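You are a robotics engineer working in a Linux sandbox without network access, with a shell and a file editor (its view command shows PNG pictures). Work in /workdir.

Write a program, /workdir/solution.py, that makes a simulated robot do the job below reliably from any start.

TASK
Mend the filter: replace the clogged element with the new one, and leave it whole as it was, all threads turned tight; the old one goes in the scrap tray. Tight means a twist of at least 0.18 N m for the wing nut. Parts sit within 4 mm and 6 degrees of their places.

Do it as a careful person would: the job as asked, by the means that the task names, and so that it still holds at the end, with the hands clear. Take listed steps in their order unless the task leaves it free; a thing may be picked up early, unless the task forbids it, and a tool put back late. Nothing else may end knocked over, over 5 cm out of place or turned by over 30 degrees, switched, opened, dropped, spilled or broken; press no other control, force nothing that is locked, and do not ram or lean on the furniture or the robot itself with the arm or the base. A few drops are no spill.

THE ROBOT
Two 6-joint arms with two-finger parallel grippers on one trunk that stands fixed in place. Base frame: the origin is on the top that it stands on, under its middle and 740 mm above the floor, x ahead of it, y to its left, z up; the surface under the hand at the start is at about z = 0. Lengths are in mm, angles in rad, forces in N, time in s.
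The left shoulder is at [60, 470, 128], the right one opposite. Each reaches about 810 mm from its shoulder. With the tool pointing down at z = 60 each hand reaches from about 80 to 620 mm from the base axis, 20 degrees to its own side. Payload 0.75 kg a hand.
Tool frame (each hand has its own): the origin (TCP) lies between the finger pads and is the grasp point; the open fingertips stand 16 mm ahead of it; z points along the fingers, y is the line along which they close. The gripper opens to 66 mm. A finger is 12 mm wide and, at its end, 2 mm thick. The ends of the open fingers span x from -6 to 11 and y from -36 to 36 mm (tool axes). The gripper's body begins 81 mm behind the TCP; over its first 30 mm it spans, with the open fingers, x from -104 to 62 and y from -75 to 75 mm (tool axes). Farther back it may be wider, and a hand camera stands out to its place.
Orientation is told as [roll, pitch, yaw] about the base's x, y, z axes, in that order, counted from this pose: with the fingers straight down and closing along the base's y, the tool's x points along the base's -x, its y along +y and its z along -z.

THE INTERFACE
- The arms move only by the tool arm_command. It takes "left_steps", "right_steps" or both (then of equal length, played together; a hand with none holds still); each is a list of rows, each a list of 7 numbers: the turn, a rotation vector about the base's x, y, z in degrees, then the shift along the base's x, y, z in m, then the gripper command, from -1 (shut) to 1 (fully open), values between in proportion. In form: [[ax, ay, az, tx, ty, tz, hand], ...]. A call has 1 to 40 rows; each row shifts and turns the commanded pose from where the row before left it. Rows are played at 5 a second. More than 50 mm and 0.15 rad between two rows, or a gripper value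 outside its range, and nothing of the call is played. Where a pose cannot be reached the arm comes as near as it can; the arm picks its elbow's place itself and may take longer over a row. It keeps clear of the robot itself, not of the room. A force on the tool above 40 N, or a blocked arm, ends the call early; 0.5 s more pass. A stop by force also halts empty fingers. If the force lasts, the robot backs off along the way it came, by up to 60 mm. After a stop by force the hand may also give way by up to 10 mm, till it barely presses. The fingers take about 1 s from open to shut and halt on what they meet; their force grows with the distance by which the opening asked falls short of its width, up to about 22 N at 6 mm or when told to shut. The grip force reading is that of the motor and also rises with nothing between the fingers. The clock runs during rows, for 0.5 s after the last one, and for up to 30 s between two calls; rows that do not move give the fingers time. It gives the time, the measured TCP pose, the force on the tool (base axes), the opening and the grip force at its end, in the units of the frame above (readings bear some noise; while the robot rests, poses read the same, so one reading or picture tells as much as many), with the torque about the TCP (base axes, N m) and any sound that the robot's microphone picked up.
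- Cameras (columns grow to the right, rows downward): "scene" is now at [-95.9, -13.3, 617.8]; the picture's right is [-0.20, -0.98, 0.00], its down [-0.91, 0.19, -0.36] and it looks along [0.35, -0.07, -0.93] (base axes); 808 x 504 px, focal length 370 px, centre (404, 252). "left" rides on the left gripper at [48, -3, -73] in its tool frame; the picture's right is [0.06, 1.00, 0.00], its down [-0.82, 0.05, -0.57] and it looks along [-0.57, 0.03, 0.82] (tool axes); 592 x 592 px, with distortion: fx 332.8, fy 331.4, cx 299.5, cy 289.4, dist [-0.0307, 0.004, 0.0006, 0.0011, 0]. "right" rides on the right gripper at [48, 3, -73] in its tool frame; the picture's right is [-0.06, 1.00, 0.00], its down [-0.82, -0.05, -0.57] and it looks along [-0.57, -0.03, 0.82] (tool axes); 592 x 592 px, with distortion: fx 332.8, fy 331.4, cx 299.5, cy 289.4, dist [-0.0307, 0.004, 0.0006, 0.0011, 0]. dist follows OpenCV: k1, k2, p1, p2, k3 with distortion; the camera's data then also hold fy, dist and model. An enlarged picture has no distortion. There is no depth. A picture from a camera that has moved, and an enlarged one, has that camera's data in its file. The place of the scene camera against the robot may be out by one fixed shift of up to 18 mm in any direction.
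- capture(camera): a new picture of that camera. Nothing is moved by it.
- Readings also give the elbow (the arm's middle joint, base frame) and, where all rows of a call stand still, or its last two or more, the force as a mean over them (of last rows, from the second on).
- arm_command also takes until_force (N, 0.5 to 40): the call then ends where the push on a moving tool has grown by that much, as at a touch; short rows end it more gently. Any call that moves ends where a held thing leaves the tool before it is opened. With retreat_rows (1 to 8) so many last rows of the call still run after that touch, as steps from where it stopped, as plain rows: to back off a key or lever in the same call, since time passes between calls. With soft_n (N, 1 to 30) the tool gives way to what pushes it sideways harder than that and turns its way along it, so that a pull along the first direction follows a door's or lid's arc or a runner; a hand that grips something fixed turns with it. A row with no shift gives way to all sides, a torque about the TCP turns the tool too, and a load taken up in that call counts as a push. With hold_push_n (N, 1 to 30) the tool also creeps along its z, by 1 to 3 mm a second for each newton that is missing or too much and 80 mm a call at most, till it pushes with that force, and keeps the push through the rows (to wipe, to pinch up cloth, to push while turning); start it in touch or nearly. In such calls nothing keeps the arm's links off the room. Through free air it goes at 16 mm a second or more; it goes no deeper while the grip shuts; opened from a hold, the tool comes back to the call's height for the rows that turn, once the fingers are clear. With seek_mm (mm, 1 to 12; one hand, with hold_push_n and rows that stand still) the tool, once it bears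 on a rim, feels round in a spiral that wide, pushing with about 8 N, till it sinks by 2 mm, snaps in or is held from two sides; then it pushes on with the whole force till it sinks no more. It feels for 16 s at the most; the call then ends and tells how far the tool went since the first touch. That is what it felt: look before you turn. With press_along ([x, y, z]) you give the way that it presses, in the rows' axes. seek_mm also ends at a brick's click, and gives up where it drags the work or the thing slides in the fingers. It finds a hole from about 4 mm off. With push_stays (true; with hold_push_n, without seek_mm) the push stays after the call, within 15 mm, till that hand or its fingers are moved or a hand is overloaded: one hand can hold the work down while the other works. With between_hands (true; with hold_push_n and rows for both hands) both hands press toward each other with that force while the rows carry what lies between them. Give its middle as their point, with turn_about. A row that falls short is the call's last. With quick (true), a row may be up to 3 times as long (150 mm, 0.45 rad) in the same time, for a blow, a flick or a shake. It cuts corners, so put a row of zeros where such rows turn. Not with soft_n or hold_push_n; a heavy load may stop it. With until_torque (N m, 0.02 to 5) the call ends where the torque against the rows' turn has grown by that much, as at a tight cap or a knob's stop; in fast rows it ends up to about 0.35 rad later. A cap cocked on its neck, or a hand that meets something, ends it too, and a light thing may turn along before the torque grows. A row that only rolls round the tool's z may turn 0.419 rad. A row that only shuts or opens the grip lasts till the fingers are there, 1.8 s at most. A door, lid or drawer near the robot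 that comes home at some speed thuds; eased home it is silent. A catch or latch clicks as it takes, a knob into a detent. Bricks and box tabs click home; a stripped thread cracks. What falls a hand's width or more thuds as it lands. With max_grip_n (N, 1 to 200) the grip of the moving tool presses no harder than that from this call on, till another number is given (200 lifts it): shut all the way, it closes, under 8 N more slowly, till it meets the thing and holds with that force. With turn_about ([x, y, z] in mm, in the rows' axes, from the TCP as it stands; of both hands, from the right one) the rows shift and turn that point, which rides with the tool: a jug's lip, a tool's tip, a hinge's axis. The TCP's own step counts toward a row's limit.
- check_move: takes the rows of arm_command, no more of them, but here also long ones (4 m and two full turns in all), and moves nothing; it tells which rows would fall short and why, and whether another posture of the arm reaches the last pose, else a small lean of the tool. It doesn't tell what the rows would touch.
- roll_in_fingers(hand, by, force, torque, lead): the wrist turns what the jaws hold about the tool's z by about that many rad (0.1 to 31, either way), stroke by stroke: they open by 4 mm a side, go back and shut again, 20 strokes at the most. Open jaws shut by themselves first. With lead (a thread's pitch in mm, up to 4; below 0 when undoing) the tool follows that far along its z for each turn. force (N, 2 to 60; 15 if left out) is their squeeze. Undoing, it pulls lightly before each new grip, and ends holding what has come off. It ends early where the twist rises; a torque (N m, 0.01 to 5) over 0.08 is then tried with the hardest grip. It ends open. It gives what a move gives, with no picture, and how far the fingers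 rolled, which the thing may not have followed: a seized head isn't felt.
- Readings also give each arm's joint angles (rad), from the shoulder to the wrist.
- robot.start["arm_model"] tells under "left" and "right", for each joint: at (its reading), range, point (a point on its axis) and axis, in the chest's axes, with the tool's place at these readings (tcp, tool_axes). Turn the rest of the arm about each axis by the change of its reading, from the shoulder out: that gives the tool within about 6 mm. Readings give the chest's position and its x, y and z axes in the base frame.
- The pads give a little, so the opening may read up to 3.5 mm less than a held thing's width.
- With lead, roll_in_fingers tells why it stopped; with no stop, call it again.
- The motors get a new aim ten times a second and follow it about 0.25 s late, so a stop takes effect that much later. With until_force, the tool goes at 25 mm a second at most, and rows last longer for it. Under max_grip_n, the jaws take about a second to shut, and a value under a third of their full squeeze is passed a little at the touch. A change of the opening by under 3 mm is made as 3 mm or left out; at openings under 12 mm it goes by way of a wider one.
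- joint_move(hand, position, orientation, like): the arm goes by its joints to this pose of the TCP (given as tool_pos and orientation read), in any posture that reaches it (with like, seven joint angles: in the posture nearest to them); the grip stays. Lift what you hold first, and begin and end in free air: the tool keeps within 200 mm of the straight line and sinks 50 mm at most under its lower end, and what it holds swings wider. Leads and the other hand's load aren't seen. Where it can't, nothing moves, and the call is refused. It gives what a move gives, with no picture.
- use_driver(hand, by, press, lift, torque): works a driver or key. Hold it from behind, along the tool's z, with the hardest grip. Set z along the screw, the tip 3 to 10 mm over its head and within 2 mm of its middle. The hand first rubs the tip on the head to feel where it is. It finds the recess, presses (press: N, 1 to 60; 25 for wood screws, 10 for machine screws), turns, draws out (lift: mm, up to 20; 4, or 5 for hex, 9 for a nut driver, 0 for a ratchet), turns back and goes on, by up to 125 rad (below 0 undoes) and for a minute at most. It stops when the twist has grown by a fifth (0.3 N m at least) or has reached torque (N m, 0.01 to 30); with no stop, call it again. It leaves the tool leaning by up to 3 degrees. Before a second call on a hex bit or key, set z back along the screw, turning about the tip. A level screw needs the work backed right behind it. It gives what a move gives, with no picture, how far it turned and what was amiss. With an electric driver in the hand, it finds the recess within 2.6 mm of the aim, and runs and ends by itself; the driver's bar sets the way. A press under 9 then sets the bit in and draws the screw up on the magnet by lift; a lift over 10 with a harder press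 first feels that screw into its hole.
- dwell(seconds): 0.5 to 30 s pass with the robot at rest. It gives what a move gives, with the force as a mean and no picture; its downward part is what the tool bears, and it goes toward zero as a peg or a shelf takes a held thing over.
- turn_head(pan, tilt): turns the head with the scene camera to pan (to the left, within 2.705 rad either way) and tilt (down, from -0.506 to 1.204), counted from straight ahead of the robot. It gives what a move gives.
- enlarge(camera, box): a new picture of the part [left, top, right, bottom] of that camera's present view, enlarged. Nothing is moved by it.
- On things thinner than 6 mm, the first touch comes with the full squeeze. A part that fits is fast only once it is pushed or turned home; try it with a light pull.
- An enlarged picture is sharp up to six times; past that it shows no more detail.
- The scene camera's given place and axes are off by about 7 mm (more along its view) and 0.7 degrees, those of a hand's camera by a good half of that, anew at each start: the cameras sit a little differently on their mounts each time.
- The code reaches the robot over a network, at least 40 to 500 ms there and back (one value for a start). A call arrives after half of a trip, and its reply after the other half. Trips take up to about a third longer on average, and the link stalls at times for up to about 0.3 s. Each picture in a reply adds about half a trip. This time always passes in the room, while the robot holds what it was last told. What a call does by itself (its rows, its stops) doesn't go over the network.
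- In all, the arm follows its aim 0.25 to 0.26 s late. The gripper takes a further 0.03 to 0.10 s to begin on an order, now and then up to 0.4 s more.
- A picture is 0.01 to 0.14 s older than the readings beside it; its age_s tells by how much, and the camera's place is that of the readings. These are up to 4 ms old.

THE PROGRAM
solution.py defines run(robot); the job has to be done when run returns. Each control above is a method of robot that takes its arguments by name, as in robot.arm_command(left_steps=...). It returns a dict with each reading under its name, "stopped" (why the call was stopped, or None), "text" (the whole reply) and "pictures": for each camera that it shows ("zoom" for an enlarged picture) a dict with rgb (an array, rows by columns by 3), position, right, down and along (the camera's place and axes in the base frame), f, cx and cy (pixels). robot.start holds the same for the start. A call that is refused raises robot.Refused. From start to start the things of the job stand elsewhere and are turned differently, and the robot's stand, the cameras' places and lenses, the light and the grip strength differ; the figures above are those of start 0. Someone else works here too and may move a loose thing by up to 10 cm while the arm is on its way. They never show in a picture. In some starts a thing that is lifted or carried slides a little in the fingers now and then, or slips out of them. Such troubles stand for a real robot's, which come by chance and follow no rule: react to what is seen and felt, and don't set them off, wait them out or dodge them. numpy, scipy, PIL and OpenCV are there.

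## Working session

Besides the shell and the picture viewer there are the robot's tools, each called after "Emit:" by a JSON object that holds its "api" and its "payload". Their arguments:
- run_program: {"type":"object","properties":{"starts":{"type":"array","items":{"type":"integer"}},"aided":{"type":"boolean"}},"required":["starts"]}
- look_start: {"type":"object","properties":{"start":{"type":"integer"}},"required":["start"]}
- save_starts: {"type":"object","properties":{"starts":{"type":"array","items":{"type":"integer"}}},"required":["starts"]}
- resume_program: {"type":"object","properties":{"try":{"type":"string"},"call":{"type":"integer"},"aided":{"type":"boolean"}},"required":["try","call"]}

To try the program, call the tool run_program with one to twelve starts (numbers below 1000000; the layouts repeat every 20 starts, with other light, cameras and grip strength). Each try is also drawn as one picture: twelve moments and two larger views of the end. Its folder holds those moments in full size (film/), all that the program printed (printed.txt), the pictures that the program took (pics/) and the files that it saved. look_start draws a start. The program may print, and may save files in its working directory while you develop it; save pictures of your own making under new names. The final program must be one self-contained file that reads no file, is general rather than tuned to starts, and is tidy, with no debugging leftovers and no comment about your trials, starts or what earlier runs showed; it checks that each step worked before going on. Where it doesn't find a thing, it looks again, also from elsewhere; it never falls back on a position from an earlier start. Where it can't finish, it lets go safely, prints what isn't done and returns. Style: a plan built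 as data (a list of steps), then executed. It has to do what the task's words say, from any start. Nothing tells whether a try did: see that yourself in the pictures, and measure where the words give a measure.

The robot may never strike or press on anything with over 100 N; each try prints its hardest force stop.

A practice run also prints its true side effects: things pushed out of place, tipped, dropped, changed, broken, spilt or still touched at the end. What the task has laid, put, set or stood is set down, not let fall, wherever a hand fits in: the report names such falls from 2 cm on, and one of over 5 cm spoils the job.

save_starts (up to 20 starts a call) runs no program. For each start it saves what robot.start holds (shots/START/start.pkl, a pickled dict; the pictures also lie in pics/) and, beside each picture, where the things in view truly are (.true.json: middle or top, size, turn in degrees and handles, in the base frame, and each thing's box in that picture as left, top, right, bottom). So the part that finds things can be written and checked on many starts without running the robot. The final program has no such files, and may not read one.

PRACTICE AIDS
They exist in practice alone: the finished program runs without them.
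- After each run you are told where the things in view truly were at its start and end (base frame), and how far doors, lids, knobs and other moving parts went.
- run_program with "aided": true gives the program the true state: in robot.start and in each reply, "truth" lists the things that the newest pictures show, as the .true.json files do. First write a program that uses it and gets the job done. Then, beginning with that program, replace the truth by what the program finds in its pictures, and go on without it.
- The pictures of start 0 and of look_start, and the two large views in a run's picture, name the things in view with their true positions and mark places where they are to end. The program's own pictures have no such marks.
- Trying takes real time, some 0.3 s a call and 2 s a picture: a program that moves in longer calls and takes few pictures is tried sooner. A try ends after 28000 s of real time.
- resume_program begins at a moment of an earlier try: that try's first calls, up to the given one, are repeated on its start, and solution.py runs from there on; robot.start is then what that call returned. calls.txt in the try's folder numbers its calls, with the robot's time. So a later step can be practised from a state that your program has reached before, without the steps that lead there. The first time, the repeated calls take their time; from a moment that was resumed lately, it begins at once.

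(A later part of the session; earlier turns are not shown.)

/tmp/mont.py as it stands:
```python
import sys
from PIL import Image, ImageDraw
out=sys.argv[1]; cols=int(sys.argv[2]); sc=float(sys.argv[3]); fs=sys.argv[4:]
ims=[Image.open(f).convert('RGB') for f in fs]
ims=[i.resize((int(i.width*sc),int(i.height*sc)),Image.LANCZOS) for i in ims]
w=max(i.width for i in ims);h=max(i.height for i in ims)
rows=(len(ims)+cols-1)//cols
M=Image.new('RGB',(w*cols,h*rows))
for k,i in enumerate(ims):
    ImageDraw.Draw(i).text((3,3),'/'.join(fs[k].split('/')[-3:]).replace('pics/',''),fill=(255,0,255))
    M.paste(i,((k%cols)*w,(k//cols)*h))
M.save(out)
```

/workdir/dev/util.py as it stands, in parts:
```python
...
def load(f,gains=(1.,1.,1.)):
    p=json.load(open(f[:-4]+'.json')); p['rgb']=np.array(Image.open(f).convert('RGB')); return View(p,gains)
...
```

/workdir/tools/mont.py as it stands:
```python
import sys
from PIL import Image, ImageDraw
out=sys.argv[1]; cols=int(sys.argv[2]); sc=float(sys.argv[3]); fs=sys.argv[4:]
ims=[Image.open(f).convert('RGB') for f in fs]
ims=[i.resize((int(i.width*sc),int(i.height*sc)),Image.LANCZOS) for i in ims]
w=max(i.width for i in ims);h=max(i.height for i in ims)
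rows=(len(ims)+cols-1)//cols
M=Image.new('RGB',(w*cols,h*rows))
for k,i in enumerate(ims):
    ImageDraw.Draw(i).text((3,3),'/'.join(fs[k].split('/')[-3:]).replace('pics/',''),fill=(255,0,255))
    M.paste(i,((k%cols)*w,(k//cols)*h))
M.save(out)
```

```bash
cd /workdir && cat dev/util.py dev/bot0.py dev/hand0.py dev/e10.py dev/e9.py dev/e8.py mk.sh; cat dev/t2.py
```

```text
import json,pickle,glob,os,sys
from PIL import Image
np.set_printoptions(precision=2,suppress=True,linewidth=200)
def load(f,gains=(1.,1.,1.)):
    p=json.load(open(f[:-4]+'.json')); p['rgb']=np.array(Image.open(f).convert('RGB')); return View(p,gains)
def overlay(v,bodies,owns=None,sc=1,crop=None):
    im=np.clip(v.rgb,0,255).astype(np.uint8); im=cv2.resize(im,None,fx=sc,fy=sc,interpolation=cv2.INTER_CUBIC)
    for o in (owns if owns is not None else range(len(bodies))):
        for s,pl,n in outline_points(v,bodies,o):
            px=v.project(bodies[o][1](pl)); off,cl=find_borders(v,px,n,s.colour,3)
            for u,ok in zip((px+0.5)*sc-0.5,(cl>0.3)&(abs(off)<1.5)):
                cv2.circle(im,tuple(np.round(u*8).astype(int)),6,(255,0,255) if ok else (255,0,0),-1,cv2.LINE_AA,3)
    if crop is not None:
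        c=np.array(crop)*sc; im=im[int(max(c[1],0)):int(c[3]),int(max(c[0],0)):int(c[2])]
    return im
def sheet(ims,cols,out='/tmp/a.png',labels=None):
    h=max(i.shape[0] for i in ims); w=max(i.shape[1] for i in ims); rows=-(-len(ims)//cols)
    M=np.zeros((h*rows,w*cols,3),np.uint8)
    for k,i in enumerate(ims):
        i=np.ascontiguousarray(i)
        if labels: cv2.putText(i,str(labels[k]),(3,14),0,0.45,(255,255,0),1,cv2.LINE_AA)
        M[k//cols*h:k//cols*h+i.shape[0],k%cols*w:k%cols*w+i.shape[1]]=i
    Image.fromarray(M).save(out)
def calibrate(views,poses,build,d,free,rounds=4,reach=4,prior=3.0,posefree=True):
    """views[i] sees build(d,i) (list of solids) at poses[i]; fits dims and poses together"""
    from scipy.optimize import least_squares
    from scipy.sparse import lil_matrix
    d=dict(d); d0=dict(d)
    for it in range(rounds):
        rows=[];rhs=[];W=[];n=len(free)+6*len(views)
        for i,v in enumerate(views):
            S=build(d,i); Sd=[build({**d,k:d[k]+0.05},i) for k in free]
            for s,pl,nm in outline_points(v,[(S,poses[i])],0):
                si=[j for j,x in enumerate(S) if x is s][0]
                # locate each sample between two vertices
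                hull=cv2.convexHull(v.project(poses[i](s.points)).astype(np.float32),returnPoints=False)[:,0]
                A=s.points[hull];Bv=s.points[np.roll(hull,-1)];e=Bv-A
                lam=np.clip(np.einsum('nkc,kc->nk',pl[:,None]-A,e)/(np.sum(e*e,1)+1e-9),0,1)
                k=np.argmin(np.linalg.norm(A+lam[...,None]*e-pl[:,None],axis=2),1); l=lam[np.arange(len(pl)),k][:,None]
                px=v.project(poses[i](pl)); off,cl=find_borders(v,px,nm,s.colour,reach)
                Jm=np.zeros((len(pl),n))
                for j in range(len(free)):
                    P=Sd[j][si].points; q=P[hull[k]]*(1-l)+P[np.roll(hull,-1)[k]]*l
                    Jm[:,j]=np.sum((v.project(poses[i](q))-px)*nm,1)/0.05
                for j in range(6):
                    x=np.zeros(6);x[j]=0.01
                    Jm[:,len(free)+6*i+j]=np.sum((v.project(poses[i].turned(rot(np.radians(x[3:])),poses[i].p).shifted(x[:3])(pl))-px)*nm,1)/0.01
                rows.append(Jm);rhs.append(off);W.append(ramp(cl,0.2,0.5)*s.weight/(1+(off/(reach/4))**2))
        Jm=np.vstack(rows);r=np.concatenate(rhs);W=np.concatenate(W)
        reg=np.r_[np.full(len(free),1/prior**2),np.tile(1/np.array(posefree if not isinstance(posefree,bool) else [30,30,30,10,10,10],float)**2,len(views))]
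        x=np.linalg.solve((Jm.T*W)@Jm+np.diag(reg),(Jm.T*W)@r-np.r_[[(d[k]-d0[k])/prior**2 for k in free],np.zeros(6*len(views))])
        for j,k in enumerate(free): d[k]+=x[j]
        for i in range(len(views)):
            y=x[len(free)+6*i:][:6]; poses[i]=poses[i].turned(rot(np.radians(y[3:])),poses[i].p).shifted(y[:3])
    print('rms',np.sqrt(np.sum(W*r*r)/W.sum()).round(2),{k:round(float(d[k]),2) for k in free})
    return d
def looks(run):
    """(view, record, number) of every logged picture of a run"""
    files={}
    for f in sorted(glob.glob(f'runs/{run}/pics/*.json')):
        if 'true' in f: continue
        j=json.load(open(f)); files.setdefault((os.path.basename(f)[4:-5].split('_')[-1],tuple(np.round(j['position'],1)),round(j['f'],1),round(j.get('age_s',0),3)),[]).append(f[:-5]+'.png')
    out={}
    for rec in pickle.load(open(f'runs/{run}/log.pkl','rb')):
        for c,p in rec['pictures'].items():
            k=(c,tuple(np.round(p['position'],1)),round(p['f'],1),round(p.get('age_s',0),3))
            if files.get(k):
                f=files[k].pop(0); out[int(os.path.basename(f).split('_')[0])]=(f,rec)
    return out
def seen(f,rec,gains=(1.,1.,1.)):
    v=load(f,gains)
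    if 'cam' in rec: v.camera=Pose(*rec['cam'])
    return v
import pickle
np.set_printoptions(precision=1,suppress=True,linewidth=200)
class Bot:
    def __init__(s,robot):
        s.robot=robot; s.state=dict(robot.start); s.state.setdefault('pictures',{}); s.log=[]; s.n=0; s.tag=''
        print('start keys',[k for k in s.state if not k.startswith(('left','right'))])
        if 'left_tool_pos' not in s.state: s.call('dwell',seconds=0.5)
        s.arms={h:Arm(s,h) for h in('left','right')}
    def call(s,name,**k):
        r=getattr(s.robot,name)(**k); s.n+=1; s.state.update(r)
        rec={a:b for a,b in s.state.items() if a!='pictures'}
        rec['pictures']={c:{a:b for a,b in p.items() if a!='rgb'} for c,p in r.get('pictures',{}).items()}
        rec.update(n=s.n,name=name,args=k,tag=s.tag); s.log.append(rec)
        if r.get('stopped'): print(s.n,'stopped',r['stopped'])
        return r
    def save(s): pickle.dump(s.log,open('log.pkl','wb'))
    def truth(s,name):
        for t in s.state.get('truth',[]):
            if t['name']==name and 'centre' in t: return t
def down(p,yaw=0): return Pose(rot(UP*yaw)@FINGERS_DOWN,p)
D.update({'pz': 3.64, 'bx': 43.89, 'by': 63.82, 'bz': 7.71, 'br': 5.38, 'nz': 51.49, 'ny': 82.98, 'nr': 4.84,'qx': 13.56, 'qy': 55.15, 'qz': 63.68, 'cr': 39.5, 'cz1': 120.74, 'ur': 9.16, 'uz': 155.01, 'sz': 158, 'sr': 3.2, 'wx': 21.74, 'wz': 166.53, 'wz1': 162.0, 'wt': 2.33, 'wx2': 13.15, 'wx1': 19.52, 'wz0': 152.0})
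G.update({'xa': -2.45, 'xb': 7.55, 'yo': 1.96, 'ra': -25.45, 'rb': 15.05, 'ri': 8.44, 'ro': 23.07})
class Hand(Arm):
    def __init__(s,bot,h):
        super().__init__(bot,h)
        v=View(bot.state['pictures'][h] if h in bot.state['pictures'] else bot.call('capture',camera=h)['pictures'][h]); s.lens=s.read_pose.inv@v.camera; s.lens.p=np.array([48,3. if h=='right' else -3.,-73]); s.fixR=np.eye(3); s.fixp=np.zeros(3)
    @property
    def pose(s): r=s.read_pose; return Pose(s.fixR@r.R,r.p+s.fixp)
    def go(s,g,**k): return s.line(Pose(s.fixR.T@g.R,g.p-s.fixp),**k)
    def look(s,box=(130,30,470,370)):
        v=View(s.bot.call('enlarge',camera=s.hand,box=list(box))['pictures']['zoom']); v.camera=s.pose@s.lens; return v
    def calib(s):
        v=s.look((100,120,500,520)); B=[(fingers(G,s.opening),s.pose)]
        sh,sc=sweep(v,B,0,70); p,share=fit(v,[(B[0][0],slid(v,s.pose,[0,0,16],sh))],0,[5,5,5,.4,.4,.4],reaches=(24,16,10,6,4,3))
        s.lens=p.inv@v.camera; print('lens',s.lens.p,sh,round(sc,2),round(share,2))
    def locate(s,W,S,radius=20,box=(130,30,470,370)):
        v=s.look(box); Fg=(fingers(G,s.opening),s.pose)
        sh,sc=sweep(v,[(S,W),Fg],0,radius)
        c=v.project(W([0,0,70])); A=W.turned(swing(v.rays(c),v.rays(c+sh)),v.camera.p)
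        A,share=fit(v,[(S,A),Fg],0,[15,15,15,5,5,5],pivot=(0,0,100),reaches=(20,14,9,6,4,3,3))
        t=W@A.inv@s.pose; r=s.read_pose; s.fixR=t.R@r.R.T; s.fixp=t.p-r.p
        print(s.bot.n,'loc',sh,round(sc,2),round(share,2),'fix',np.degrees(rotvec(s.fixR)).round(2).tolist(),s.fixp,'at',t.p-W.p,'tilt',np.degrees(t.z[:2]))
        s.bot.log[-1]['cam']=((t@s.lens).R,(t@s.lens).p); s.bot.log[-1]['tool']=(t.R,t.p)
        return v
    def show(s): print(s.bot.n,s.hand[0],s.pose.p,'yaw %.0f'%np.degrees(Pose(s.pose.R@FINGERS_DOWN).yaw),'F',s.reading('contact_force'),'M',s.reading('moment').tolist(),'o',s.opening,s.reading('gripper_force'),'lead',((s.command-s.joints)*1000).round().astype(int),'sag',(s.sag*1000).round().astype(int),'t',s.bot.state['t'])
def setup(robot):
    b=Bot(robot); b.arms={h:Hand(b,h) for h in('left','right')}; return b
def T(b,name):
    t=b.truth(name); return t and (t['centre'],t['yaw'],t['tilt'],t['foot_top_z'])
def ALL(b):
    for t in b.state.get('truth',[]):
        if not any(w in t['name'] for w in('leaflet','spray','box')): print('   ',{k:v for k,v in t.items() if k!='box'})
def settle(a,g,n=3,**k):
    for i in range(n):
        a.go(g,**k)
        e=a.pose.p-g.p
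        if np.hypot(*e[:2])<1 and abs(e[2])<2: break
def lean_pose(a,p,lean,flip=False):
    out=unit((np.array(p)-a.shoulder)*[1,1,0]); yaw=np.arctan2(out[1],out[0])+(np.pi if flip else 0)
    return Pose(rot(np.cross(out,UP)*np.radians(lean))@rot(UP*yaw)@FINGERS_DOWN,p)
WIDE=(40,0,552,512)
def run(robot):
    b=setup(robot)
    try:
        F=np.array([200.,0,0]); W=standing(F); S=base(D)
        a=b.arms['right']; l=b.arms['left']
        a.jump(a.read_pose.shifted([0,-30,10]),a.joints); a.calib(); a.go(down(F+[0,0,185])); a.locate(W,S,60)
        settle(a,down(F+[0,0,125]),step=10); a.locate(W,S); settle(a,down(F+[0,0,125])); a.show()
        a.set_opening(0); a.show(); a.look()
        for z in (150,187):
            a.go(down(F+[0,0,z]),step=6); a.show(); a.look(); ALL(b)
        C=np.array([130.,-140,0])
        a.go(down(C+[0,0,187])); a.go(down(C+[0,0,50])); a.look(); ALL(b)
        a.go(down(C+[0,0,5]),step=3,free=False,until_force=6); a.show(); a.look(); ALL(b)
        a.set_opening(66); a.go(down(C+[0,0,60])); a.look(); ALL(b)
        a.go(down(C+[0,0,130])); a.look(WIDE)
        a.go(down(C+[0,0,250])); a.jump(down([200,-420,330]),a.joints)
        l.jump(down([200,250,250]),l.joints); l.calib(); l.look((0,0,592,592))
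        l.go(lean_pose(l,F+[0,0,200],25)); l.show(); l.look((0,0,592,592))
        l.go(lean_pose(l,F+[0,0,200],0)); l.show(); l.locate(W,S,120,WIDE)
        l.go(lean_pose(l,F+[0,0,140],25)); l.show(); l.locate(W,S,60,WIDE)
        settle(l,lean_pose(l,F+[0,0,98],25),step=8); l.locate(W,S,30,WIDE); settle(l,lean_pose(l,F+[0,0,98],25)); l.show()
        l.set_opening(0,max_grip_n=18); l.set_opening(0); l.show(); l.look(WIDE)
        for z in (130,170,228):
            l.go(lean_pose(l,F+[0,0,z],25),step=6); l.show(); l.look(WIDE); ALL(b)
        Tr=np.array([200.,270,0])
        l.go(lean_pose(l,Tr+[0,0,228],25)); l.go(lean_pose(l,Tr+[0,0,110],25)); l.look(WIDE); ALL(b)
        l.go(lean_pose(l,Tr+[0,0,45],25),step=3,free=False,until_force=6); l.show(); ALL(b)
        l.set_opening(66); l.go(lean_pose(l,Tr+[0,0,130],25)); l.look(WIDE); l.go(lean_pose(l,Tr+[0,0,200],0)); l.look(WIDE); ALL(b)
        l.jump(down([200,420,330]),l.joints)
        b.call('capture',camera='scene'); b.call('enlarge',camera='scene',box=[200,100,600,350])
        a.go(down([200,-200,230]))
        for p,y in (([0,0,220],0),([0,0,190],1.57),([30,-40,180],-1),([-40,-30,200],0.5)):
            a.go(down(F+p,y)); a.locate(W,S,40)
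        N=np.array([81.,-256,0])
        a.go(down(N+[0,0,200],0)); a.look(WIDE); a.go(down(N+[0,0,130],0)); a.look(WIDE);a.go(down(N+[0,0,100],0)); a.look(WIDE); ALL(b)
    finally: b.save()
def run(robot):
    b=setup(robot)
    try:
        F=np.array([200.,0,0]); W=standing(F); S=base(D)+cover(D)
        a=b.arms['right']; a.grip=-1; a.lens.p=np.array([47.9,6.8,-68.8]); a.fixR=rot(np.radians([-.6,1.17,-1.83])); a.fixp=np.array([3.9,-5.7,-2.2])
        a.jump(a.read_pose.shifted([0,0,10]),a.joints); a.show()
        N=np.array([170.,-170,0])
        a.go(down(N+[0,0,207])); a.go(down(N+[0,0,60])); a.look(); ALL(b)
        a.go(down(N+[0,0,10]),step=3,free=False,until_force=6); a.show(); print(b.state['text'].split('\n')[-3:]); a.look(); ALL(b)
        a.set_opening(66); a.go(down(N+[0,0,70])); a.look(); ALL(b)
        a.go(down(N+[0,0,220])); a.calib()
        a.go(down(F+[0,0,200])); a.locate(W,S); ALL(b)
        settle(a,down(F+[0,0,147]),step=10); a.locate(W,S); settle(a,down(F+[0,0,147])); a.show()
        a.set_opening(0); a.show(); a.look()
        for z in (170,200,245):
            a.go(down(F+[0,0,z]),step=6); a.show(); a.look((40,0,552,512)); ALL(b)
        C=np.array([210.,-280,0])
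        a.go(down(C+[0,0,245])); a.go(down(C+[0,0,100])); a.look((40,0,552,512)); ALL(b)
        a.go(down(C+[0,0,55]),step=3,free=False,until_force=6); a.show(); a.look((40,0,552,512)); ALL(b)
        a.set_opening(66); a.go(down(C+[0,0,130])); a.look((40,0,552,512)); ALL(b)
        a.go(down(C+[0,0,220])); a.look((40,0,552,512))
        b.call('capture',camera='scene'); ALL(b)
        b.call('enlarge',camera='scene',box=[330,100,600,300]); ALL(b)
        for y in (0,1.57,-1.57):
            a.go(down(F+[0,0,200],y)); a.locate(W,base(D)); ALL(b)
        a.go(down(F+[0,0,200],0))
    finally: b.save()
def run(robot):
    import os,time
    print(os.getcwd(), os.path.exists('/workdir/mk.sh'), os.path.exists('/workdir/runs/010_start7/log.pkl'))
    b=setup(robot)
    try:
        F=np.array(b.truth('wing nut')['centre'])*[1,1,0]; W=standing(F); S=base(D)+cover(D)
        a=b.arms['right' if F[1]<=0 else 'left']; o=b.arms['left' if F[1]<=0 else 'right']; s=np.sign(a.shoulder[1])
        o.jump(down([250,-400*s,320]),o.joints); o.show(); print(b.state['text'])
        a.jump(down([150,200*s,250],0),a.joints); a.show(); a.calib()
        a.go(down(F+[0,0,230],0)); a.show(); a.locate(W,S,120)
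        a.go(down(F+[0,0,200],0)); a.show(); a.locate(W,S)
        y0=0 if a.joints[5]>0.2 else -np.pi
        if y0: a.roll(y0); a.show(); a.locate(W,S)
        z=168
        a.go(down(F+[0,0,z],y0),step=8); a.show(); a.locate(W,S)
        for i in range(2): a.go(down(F+[0,0,z],y0)); a.show()
        for k in range(15):
            a.set_opening(0); a.show()
            a.roll(np.pi); a.show()
            if k%3==0: a.locate(W,S); print('NUT',k,T(b,'wing nut'))
            a.set_opening(58); a.roll(-np.pi)
            if k%3==0: a.show(); a.locate(W,S); print('NUT',k,T(b,'wing nut'))
        a.locate(W,S); print('NUT',T(b,'wing nut'))
        a.set_opening(0); a.show()
        a.go(a.pose.shifted([0,0,20]),step=4); a.show(); a.locate(W,S); print(T(b,'wing nut'))
    finally: b.save()
cat src/10_geom.py src/30_vision.py src/40_arm.py dev/bot0.py dev/models0.py dev/hand0.py $1 > solution.py
for f in ('src/10_geom.py','src/20_shapes.py','src/30_vision.py','dev/util.py'): exec(open(f).read())
NUT,COV,SPR,NEW,OLD=nut_shape(),cover_shape(),spring_shape(),element_shape('yellow','cream'),element_shape('black','brown')
lens=Pose(np.array([[-0.06,1,0],[-0.82,-0.05,-0.57],[-0.57,-0.03,0.82]]).T,[47.9,6.8,-68.8]); lens.R=rot(rotvec(lens.R))
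ims=[]
def tool(r,h='right'): return Pose(Rotation.from_euler('xyz',r[h+'_orientation']).as_matrix()@FINGERS_DOWN,r[h+'_tool_pos'])
def test(run,k,S,name,stack,withbase=True,lean=0):
    f,r=looks(run)[k]; v=load(f,np.array([0.85,0.86,0.92]) if 0 else None); t=tool(r); lensR=t.R.T@v.camera.R
    t=Pose(rot(np.radians([-0.65,1.0,-1.9]))@t.R,t.p+[3.6,-5.9,-2]); v.camera=t@Pose(lensR,lens.p)
    tr=[x for x in r['truth'] if x['name']==name][0]; P=standing([*tr['centre'][:2],tr['centre'][2]-tr['size'][2]/2],np.radians(tr['yaw']+90))
    Fg=(finger_shape(r['right_opening']),t); W=standing([200,0,0])
    if withbase:
        B=[(BASE,W)]+[(s,standing([200,0,z])) for s,z in stack]+[(S,P),Fg]
        sh,sc=sweep(v,B,0,30); c=v.project(W([0,0,70])); A=W.turned(swing(v.rays(c),v.rays(c+sh)),v.camera.p)
        for it in range(2):
            B[0]=(BASE,A); A,sb=fit(v,B,0,[10,10,10,4,4,4],pivot=(0,0,100))
            v.camera=W@A.inv@v.camera; A=W; B[0]=(BASE,W); Fg=(Fg[0],v.camera@Pose(lensR,lens.p).inv); B[-1]=Fg
    else: B=[(S,P),Fg]; sb=0
    o=len(B)-2; res=[]
    for trial in range(4):
        Q=P.shifted(np.random.randn(3)*1.5).turned(rot(np.radians(np.random.randn(3)*2)),P.p); B[o]=(S,Q)
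        sh,sc=sweep(v,B,o,20 if withbase else 50); B[o]=(S,slid(v,Q,[0,0,tr['size'][2]/2],sh))
        Q,share=fit(v,B,o,[5,5,5,5,5,20],pivot=(0,0,tr['size'][2]/2)); res.append(np.r_[Q.p-P.p,np.degrees(Q.z[:2]),share,sc])
    res=np.array(res); print(run,k,name,'base %.2f'%sb,'foot',Q.p,'err',res.mean(0),'sd',res.std(0)[:5])
    B[o]=(S,Q); ims.append(overlay(v,B,[0,o] if withbase else [o]))
test('012_start7',124,COV,'filter cover',[]);test('012_start7',131,COV,'filter cover',[]);test('012_start7',133,COV,'filter cover',[]);test('012_start7',138,COV,'filter cover',[])
test('012_start7',147,COV,'filter cover',[],False)
for k in (173,175,177): test('013_start7',k,SPR,'hold-down spring',[(OLD,40)])
test('013_start7',186,SPR,'hold-down spring',[],False)
test('011_start7',10,NUT,'wing nut',[(COV,76)]);test('010_start7',153,NUT,'wing nut',[(COV,76)]);test('010_start7',151,NUT,'wing nut',[(COV,76)])
test('012_start7',120,NUT,'wing nut',[],False);test('013_start7',186,NUT,'wing nut',[],False)
test('013_start7',244,NEW,'new element',[],False);test('013_start7',240,NEW,'new element',[],False)
sheet([cv2.resize(i,None,fx=.75,fy=.75,interpolation=cv2.INTER_AREA) for i in ims],4)
```

View /workdir/start0/pics/000_scene.png

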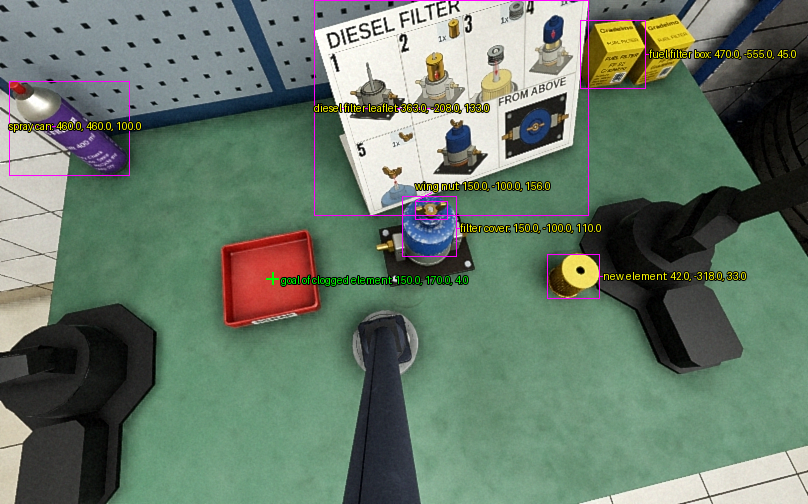

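```bash
cd /workdir && ls runs/013_start7 runs/013_start7/pics | head -40; cat shots/0/pics/*scene.true.json | head -80; tail -5 runs/013_start7/calls.txt
```

```text
runs/013_start7:
calls.txt
film
film.png
log.pkl
pics
printed.txt
solution.py

runs/013_start7/pics:
162_left.json
162_left.png
163_right.json
163_right.png
165_zoom.json
165_zoom.png
167_zoom.json
167_zoom.png
169_zoom.json
169_zoom.png
173_zoom.json
173_zoom.png
175_zoom.json
175_zoom.png
177_zoom.json
177_zoom.png
180_zoom.json
180_zoom.png
183_zoom.json
183_zoom.png
186_zoom.json
186_zoom.png
188_zoom.json
188_zoom.png
192_zoom.json
192_zoom.png
193_zoom.json
193_zoom.png
196_zoom.json
196_zoom.png
{"time_s": 0.0, "things": [{"name": "new element", "centre": [42.0, -318.0, 33.0], "size": [55.0, 55.0, 66.0], "yaw": 135.0, "tilt": 0, "foot_top_z": [0.0, 66.0], "box": [547, 254, 599, 298]}, {"name": "filter cover", "centre": [150.0, -100.0, 110.0], "size": [78.0, 78.0, 68.0], "yaw": -90.0, "tilt": 0, "foot_top_z": [76.0, 144.0], "box": [402, 196, 456, 256]}, {"name": "wing nut", "centre": [150.0, -100.0, 156.0], "size": [45.0, 18.0, 24.0], "yaw": -90.0, "tilt": 0, "foot_top_z": [144.0, 168.0], "box": [415, 201, 447, 219]}, {"name": "scrap tray", "top": [150.0, 170.0, 4.0], "size": [134.0, 124.0], "yaw": -90.0}, {"name": "diesel filter leaflet", "centre": [363.0, -208.0, 133.0], "size": [420.0, 193.0, 265.0], "yaw": -81.0, "tilt": 0, "foot_top_z": [0.0, 265.0], "box": [314, 0, 588, 215]}, {"name": "spray can", "centre": [460.0, 460.0, 100.0], "size": [60.0, 60.0, 200.0], "yaw": -90.0, "tilt": 0, "foot_top_z": [0.0, 200.0], "box": [9, 81, 129, 175]}, {"name": "fuel filter box", "centre": [470.0, -555.0, 45.0], "size": [75.0, 75.0, 90.0], "yaw": -93.0, "tilt": 0, "foot_top_z": [0.0, 90.0], "box": [580, 20, 645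, 88]}]}204 293.2 s enlarge
205 294.7 s arm_command
206 294.8 s enlarge
207 296.1 s arm_command
208 296.2 s enlarge
```

```bash
cd /workdir && python3 - <<'E'
import json,glob,pickle
for s in range(20):
    f=glob.glob(f'shots/{s}/pics/*scene.true.json')[0]
    T={t['name']:t for t in json.load(open(f))['things']}
    st=pickle.load(open(f'shots/{s}/start.pkl','rb'))
    g=lambda n:(T[n].get('centre') or T[n].get('top'))[:2] if n in T else None
    print(s,'F',g('filter cover'),'N',g('new element'),'T',g('scrap tray'),'L',g('diesel filter leaflet'),T.get('diesel filter leaflet',{}).get('yaw'),'other',[(n[:5],g(n)) for n in T if n not in('filter cover','new element','scrap tray','diesel filter leaflet','wing nut')],st['head pan, tilt'], st['chest position'])
print(st.keys())
E
python3 tools/mont.py /tmp/a.png 4 0.5 $(for i in $(seq 0 19); do ls shots/$i/pics/*scene.png; done)
```

```text
0 F [150.0, -100.0] N [42.0, -318.0] T [150.0, 170.0] L [363.0, -208.0] -81.0 other [('spray', [460.0, 460.0]), ('fuel ', [470.0, -555.0])] [-0.206, 1.201] [-0.2, -0.1, 128.0]
1 F [150.0, 0.0] N [141.0, -156.0] T [150.0, 270.0] L [385.0, -85.0] -89.0 other [('spray', [460.0, 560.0])] [0.093, 1.155] [-0.1, -0.1, 128.1]
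2 F [250.0, 100.0] N [194.0, -181.0] T [250.0, 370.0] L [452.0, 42.0] -80.0 other [('fuel ', [570.0, -355.0])] [0.236, 1.068] [-0.1, 0.1, 128.0]
3 F [150.0, 0.0] N [151.0, -200.0] T [150.0, 270.0] L [374.0, 65.0] -80.0 other [] [0.15, 1.164] [0.1, 0.2, 127.9]
4 F [250.0, 0.0] N [105.0, -48.0] T [250.0, 270.0] L [468.0, -83.0] -102.0 other [('fuel ', [560.0, -550.0])] [0.517, 1.084] [0.1, 0.1, 127.9]
5 F [250.0, 0.0] N [166.0, -89.0] T [250.0, 270.0] L [415.0, -36.0] -88.0 other [] [0.229, 1.101] [-0.0, 0.1, 127.9]
6 F [250.0, 50.0] N [357.0, -138.0] T [250.0, 320.0] L [514.0, 73.0] -89.0 other [('fuel ', [570.0, -405.0])] [-0.093, 1.114] [0.0, -0.1, 128.1]
7 F [200.0, 0.0] N [81.0, -256.0] T [200.0, 270.0] L [390.0, -93.0] -79.0 other [] [-0.049, 1.141] [-0.1, -0.0, 128.0]
8 F [300.0, 100.0] N [324.0, -44.0] T [300.0, 370.0] L [536.0, 14.0] -98.0 other [('fuel ', [620.0, -355.0])] [0.363, 1.016] [-0.1, -0.0, 128.0]
9 F [250.0, 0.0] N [343.0, -67.0] T [250.0, 270.0] L [500.0, -21.0] -89.0 other [('fuel ', [560.0, -550.0])] [0.351, 1.044] [-0.0, -0.0, 127.9]
10 F [250.0, -50.0] N [274.0, -215.0] T [250.0, 220.0] L [464.0, 16.0] -86.0 other [] [-0.154, 1.077] [0.0, -0.0, 127.9]
11 F [200.0, 0.0] N [105.0, -238.0] T [200.0, 270.0] L [454.0, -115.0] -92.0 other [] [-0.298, 1.189] [-0.0, -0.0, 127.9]
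12 F [200.0, 0.0] N [46.0, -91.0] T [200.0, 270.0] L [429.0, -109.0] -81.0 other [('fuel ', [510.0, -550.0])] [-0.093, 1.201] [-0.1, -0.2, 128.0]
13 F [300.0, -100.0] N [160.0, -169.0] T [300.0, 170.0] L [524.0, -84.0] -101.0 other [('spray', [610.0, 460.0])] [0.241, 1.154] [0.1, 0.0, 127.7]
14 F [350.0, -50.0] N [266.0, -226.0] T [350.0, 220.0] L [593.0, 45.0] -87.0 other [] [0.22, 0.904] [0.1, 0.1, 128.0]
15 F [300.0, -50.0] N [268.0, -185.0] T [300.0, 220.0] L [513.0, -111.0] -84.0 other [] [0.017, 0.979] [-0.1, -0.1, 128.0]
16 F [350.0, -50.0] N [190.0, -188.0] T [350.0, 220.0] L [563.0, -16.0] -89.0 other [] [0.037, 1.028] [0.1, -0.1, 128.1]
17 F [200.0, 0.0] N [122.0, -128.0] T [200.0, 270.0] L [416.0, -118.0] -90.0 other [] [0.344, 1.201] [-0.0, 0.0, 127.9]
18 F [250.0, -50.0] N [271.0, -183.0] T [250.0, 220.0] L [479.0, -20.0] -91.0 other [] [-0.147, 0.906] [-0.2, -0.0, 128.1]
19 F [200.0, 0.0] N [154.0, -323.0] T [200.0, 270.0] L [455.0, -123.0] -90.0 other [] [-0.098, 1.115] [-0.1, 0.0, 128.1]
dict_keys(['stopped', 'text', 't', 'left_tool_pos', 'left_orientation', 'left_contact_force', 'left_moment', 'left_opening', 'left_gripper_force', 'left_joint angles', 'left_elbow', 'right_tool_pos', 'right_orientation', 'right_contact_force', 'right_moment', 'right_opening', 'right_gripper_force', 'right_joint angles', 'right_elbow', 'chest position', 'chest axes', 'head pan, tilt', 'pictures', 'arm_model'])
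```

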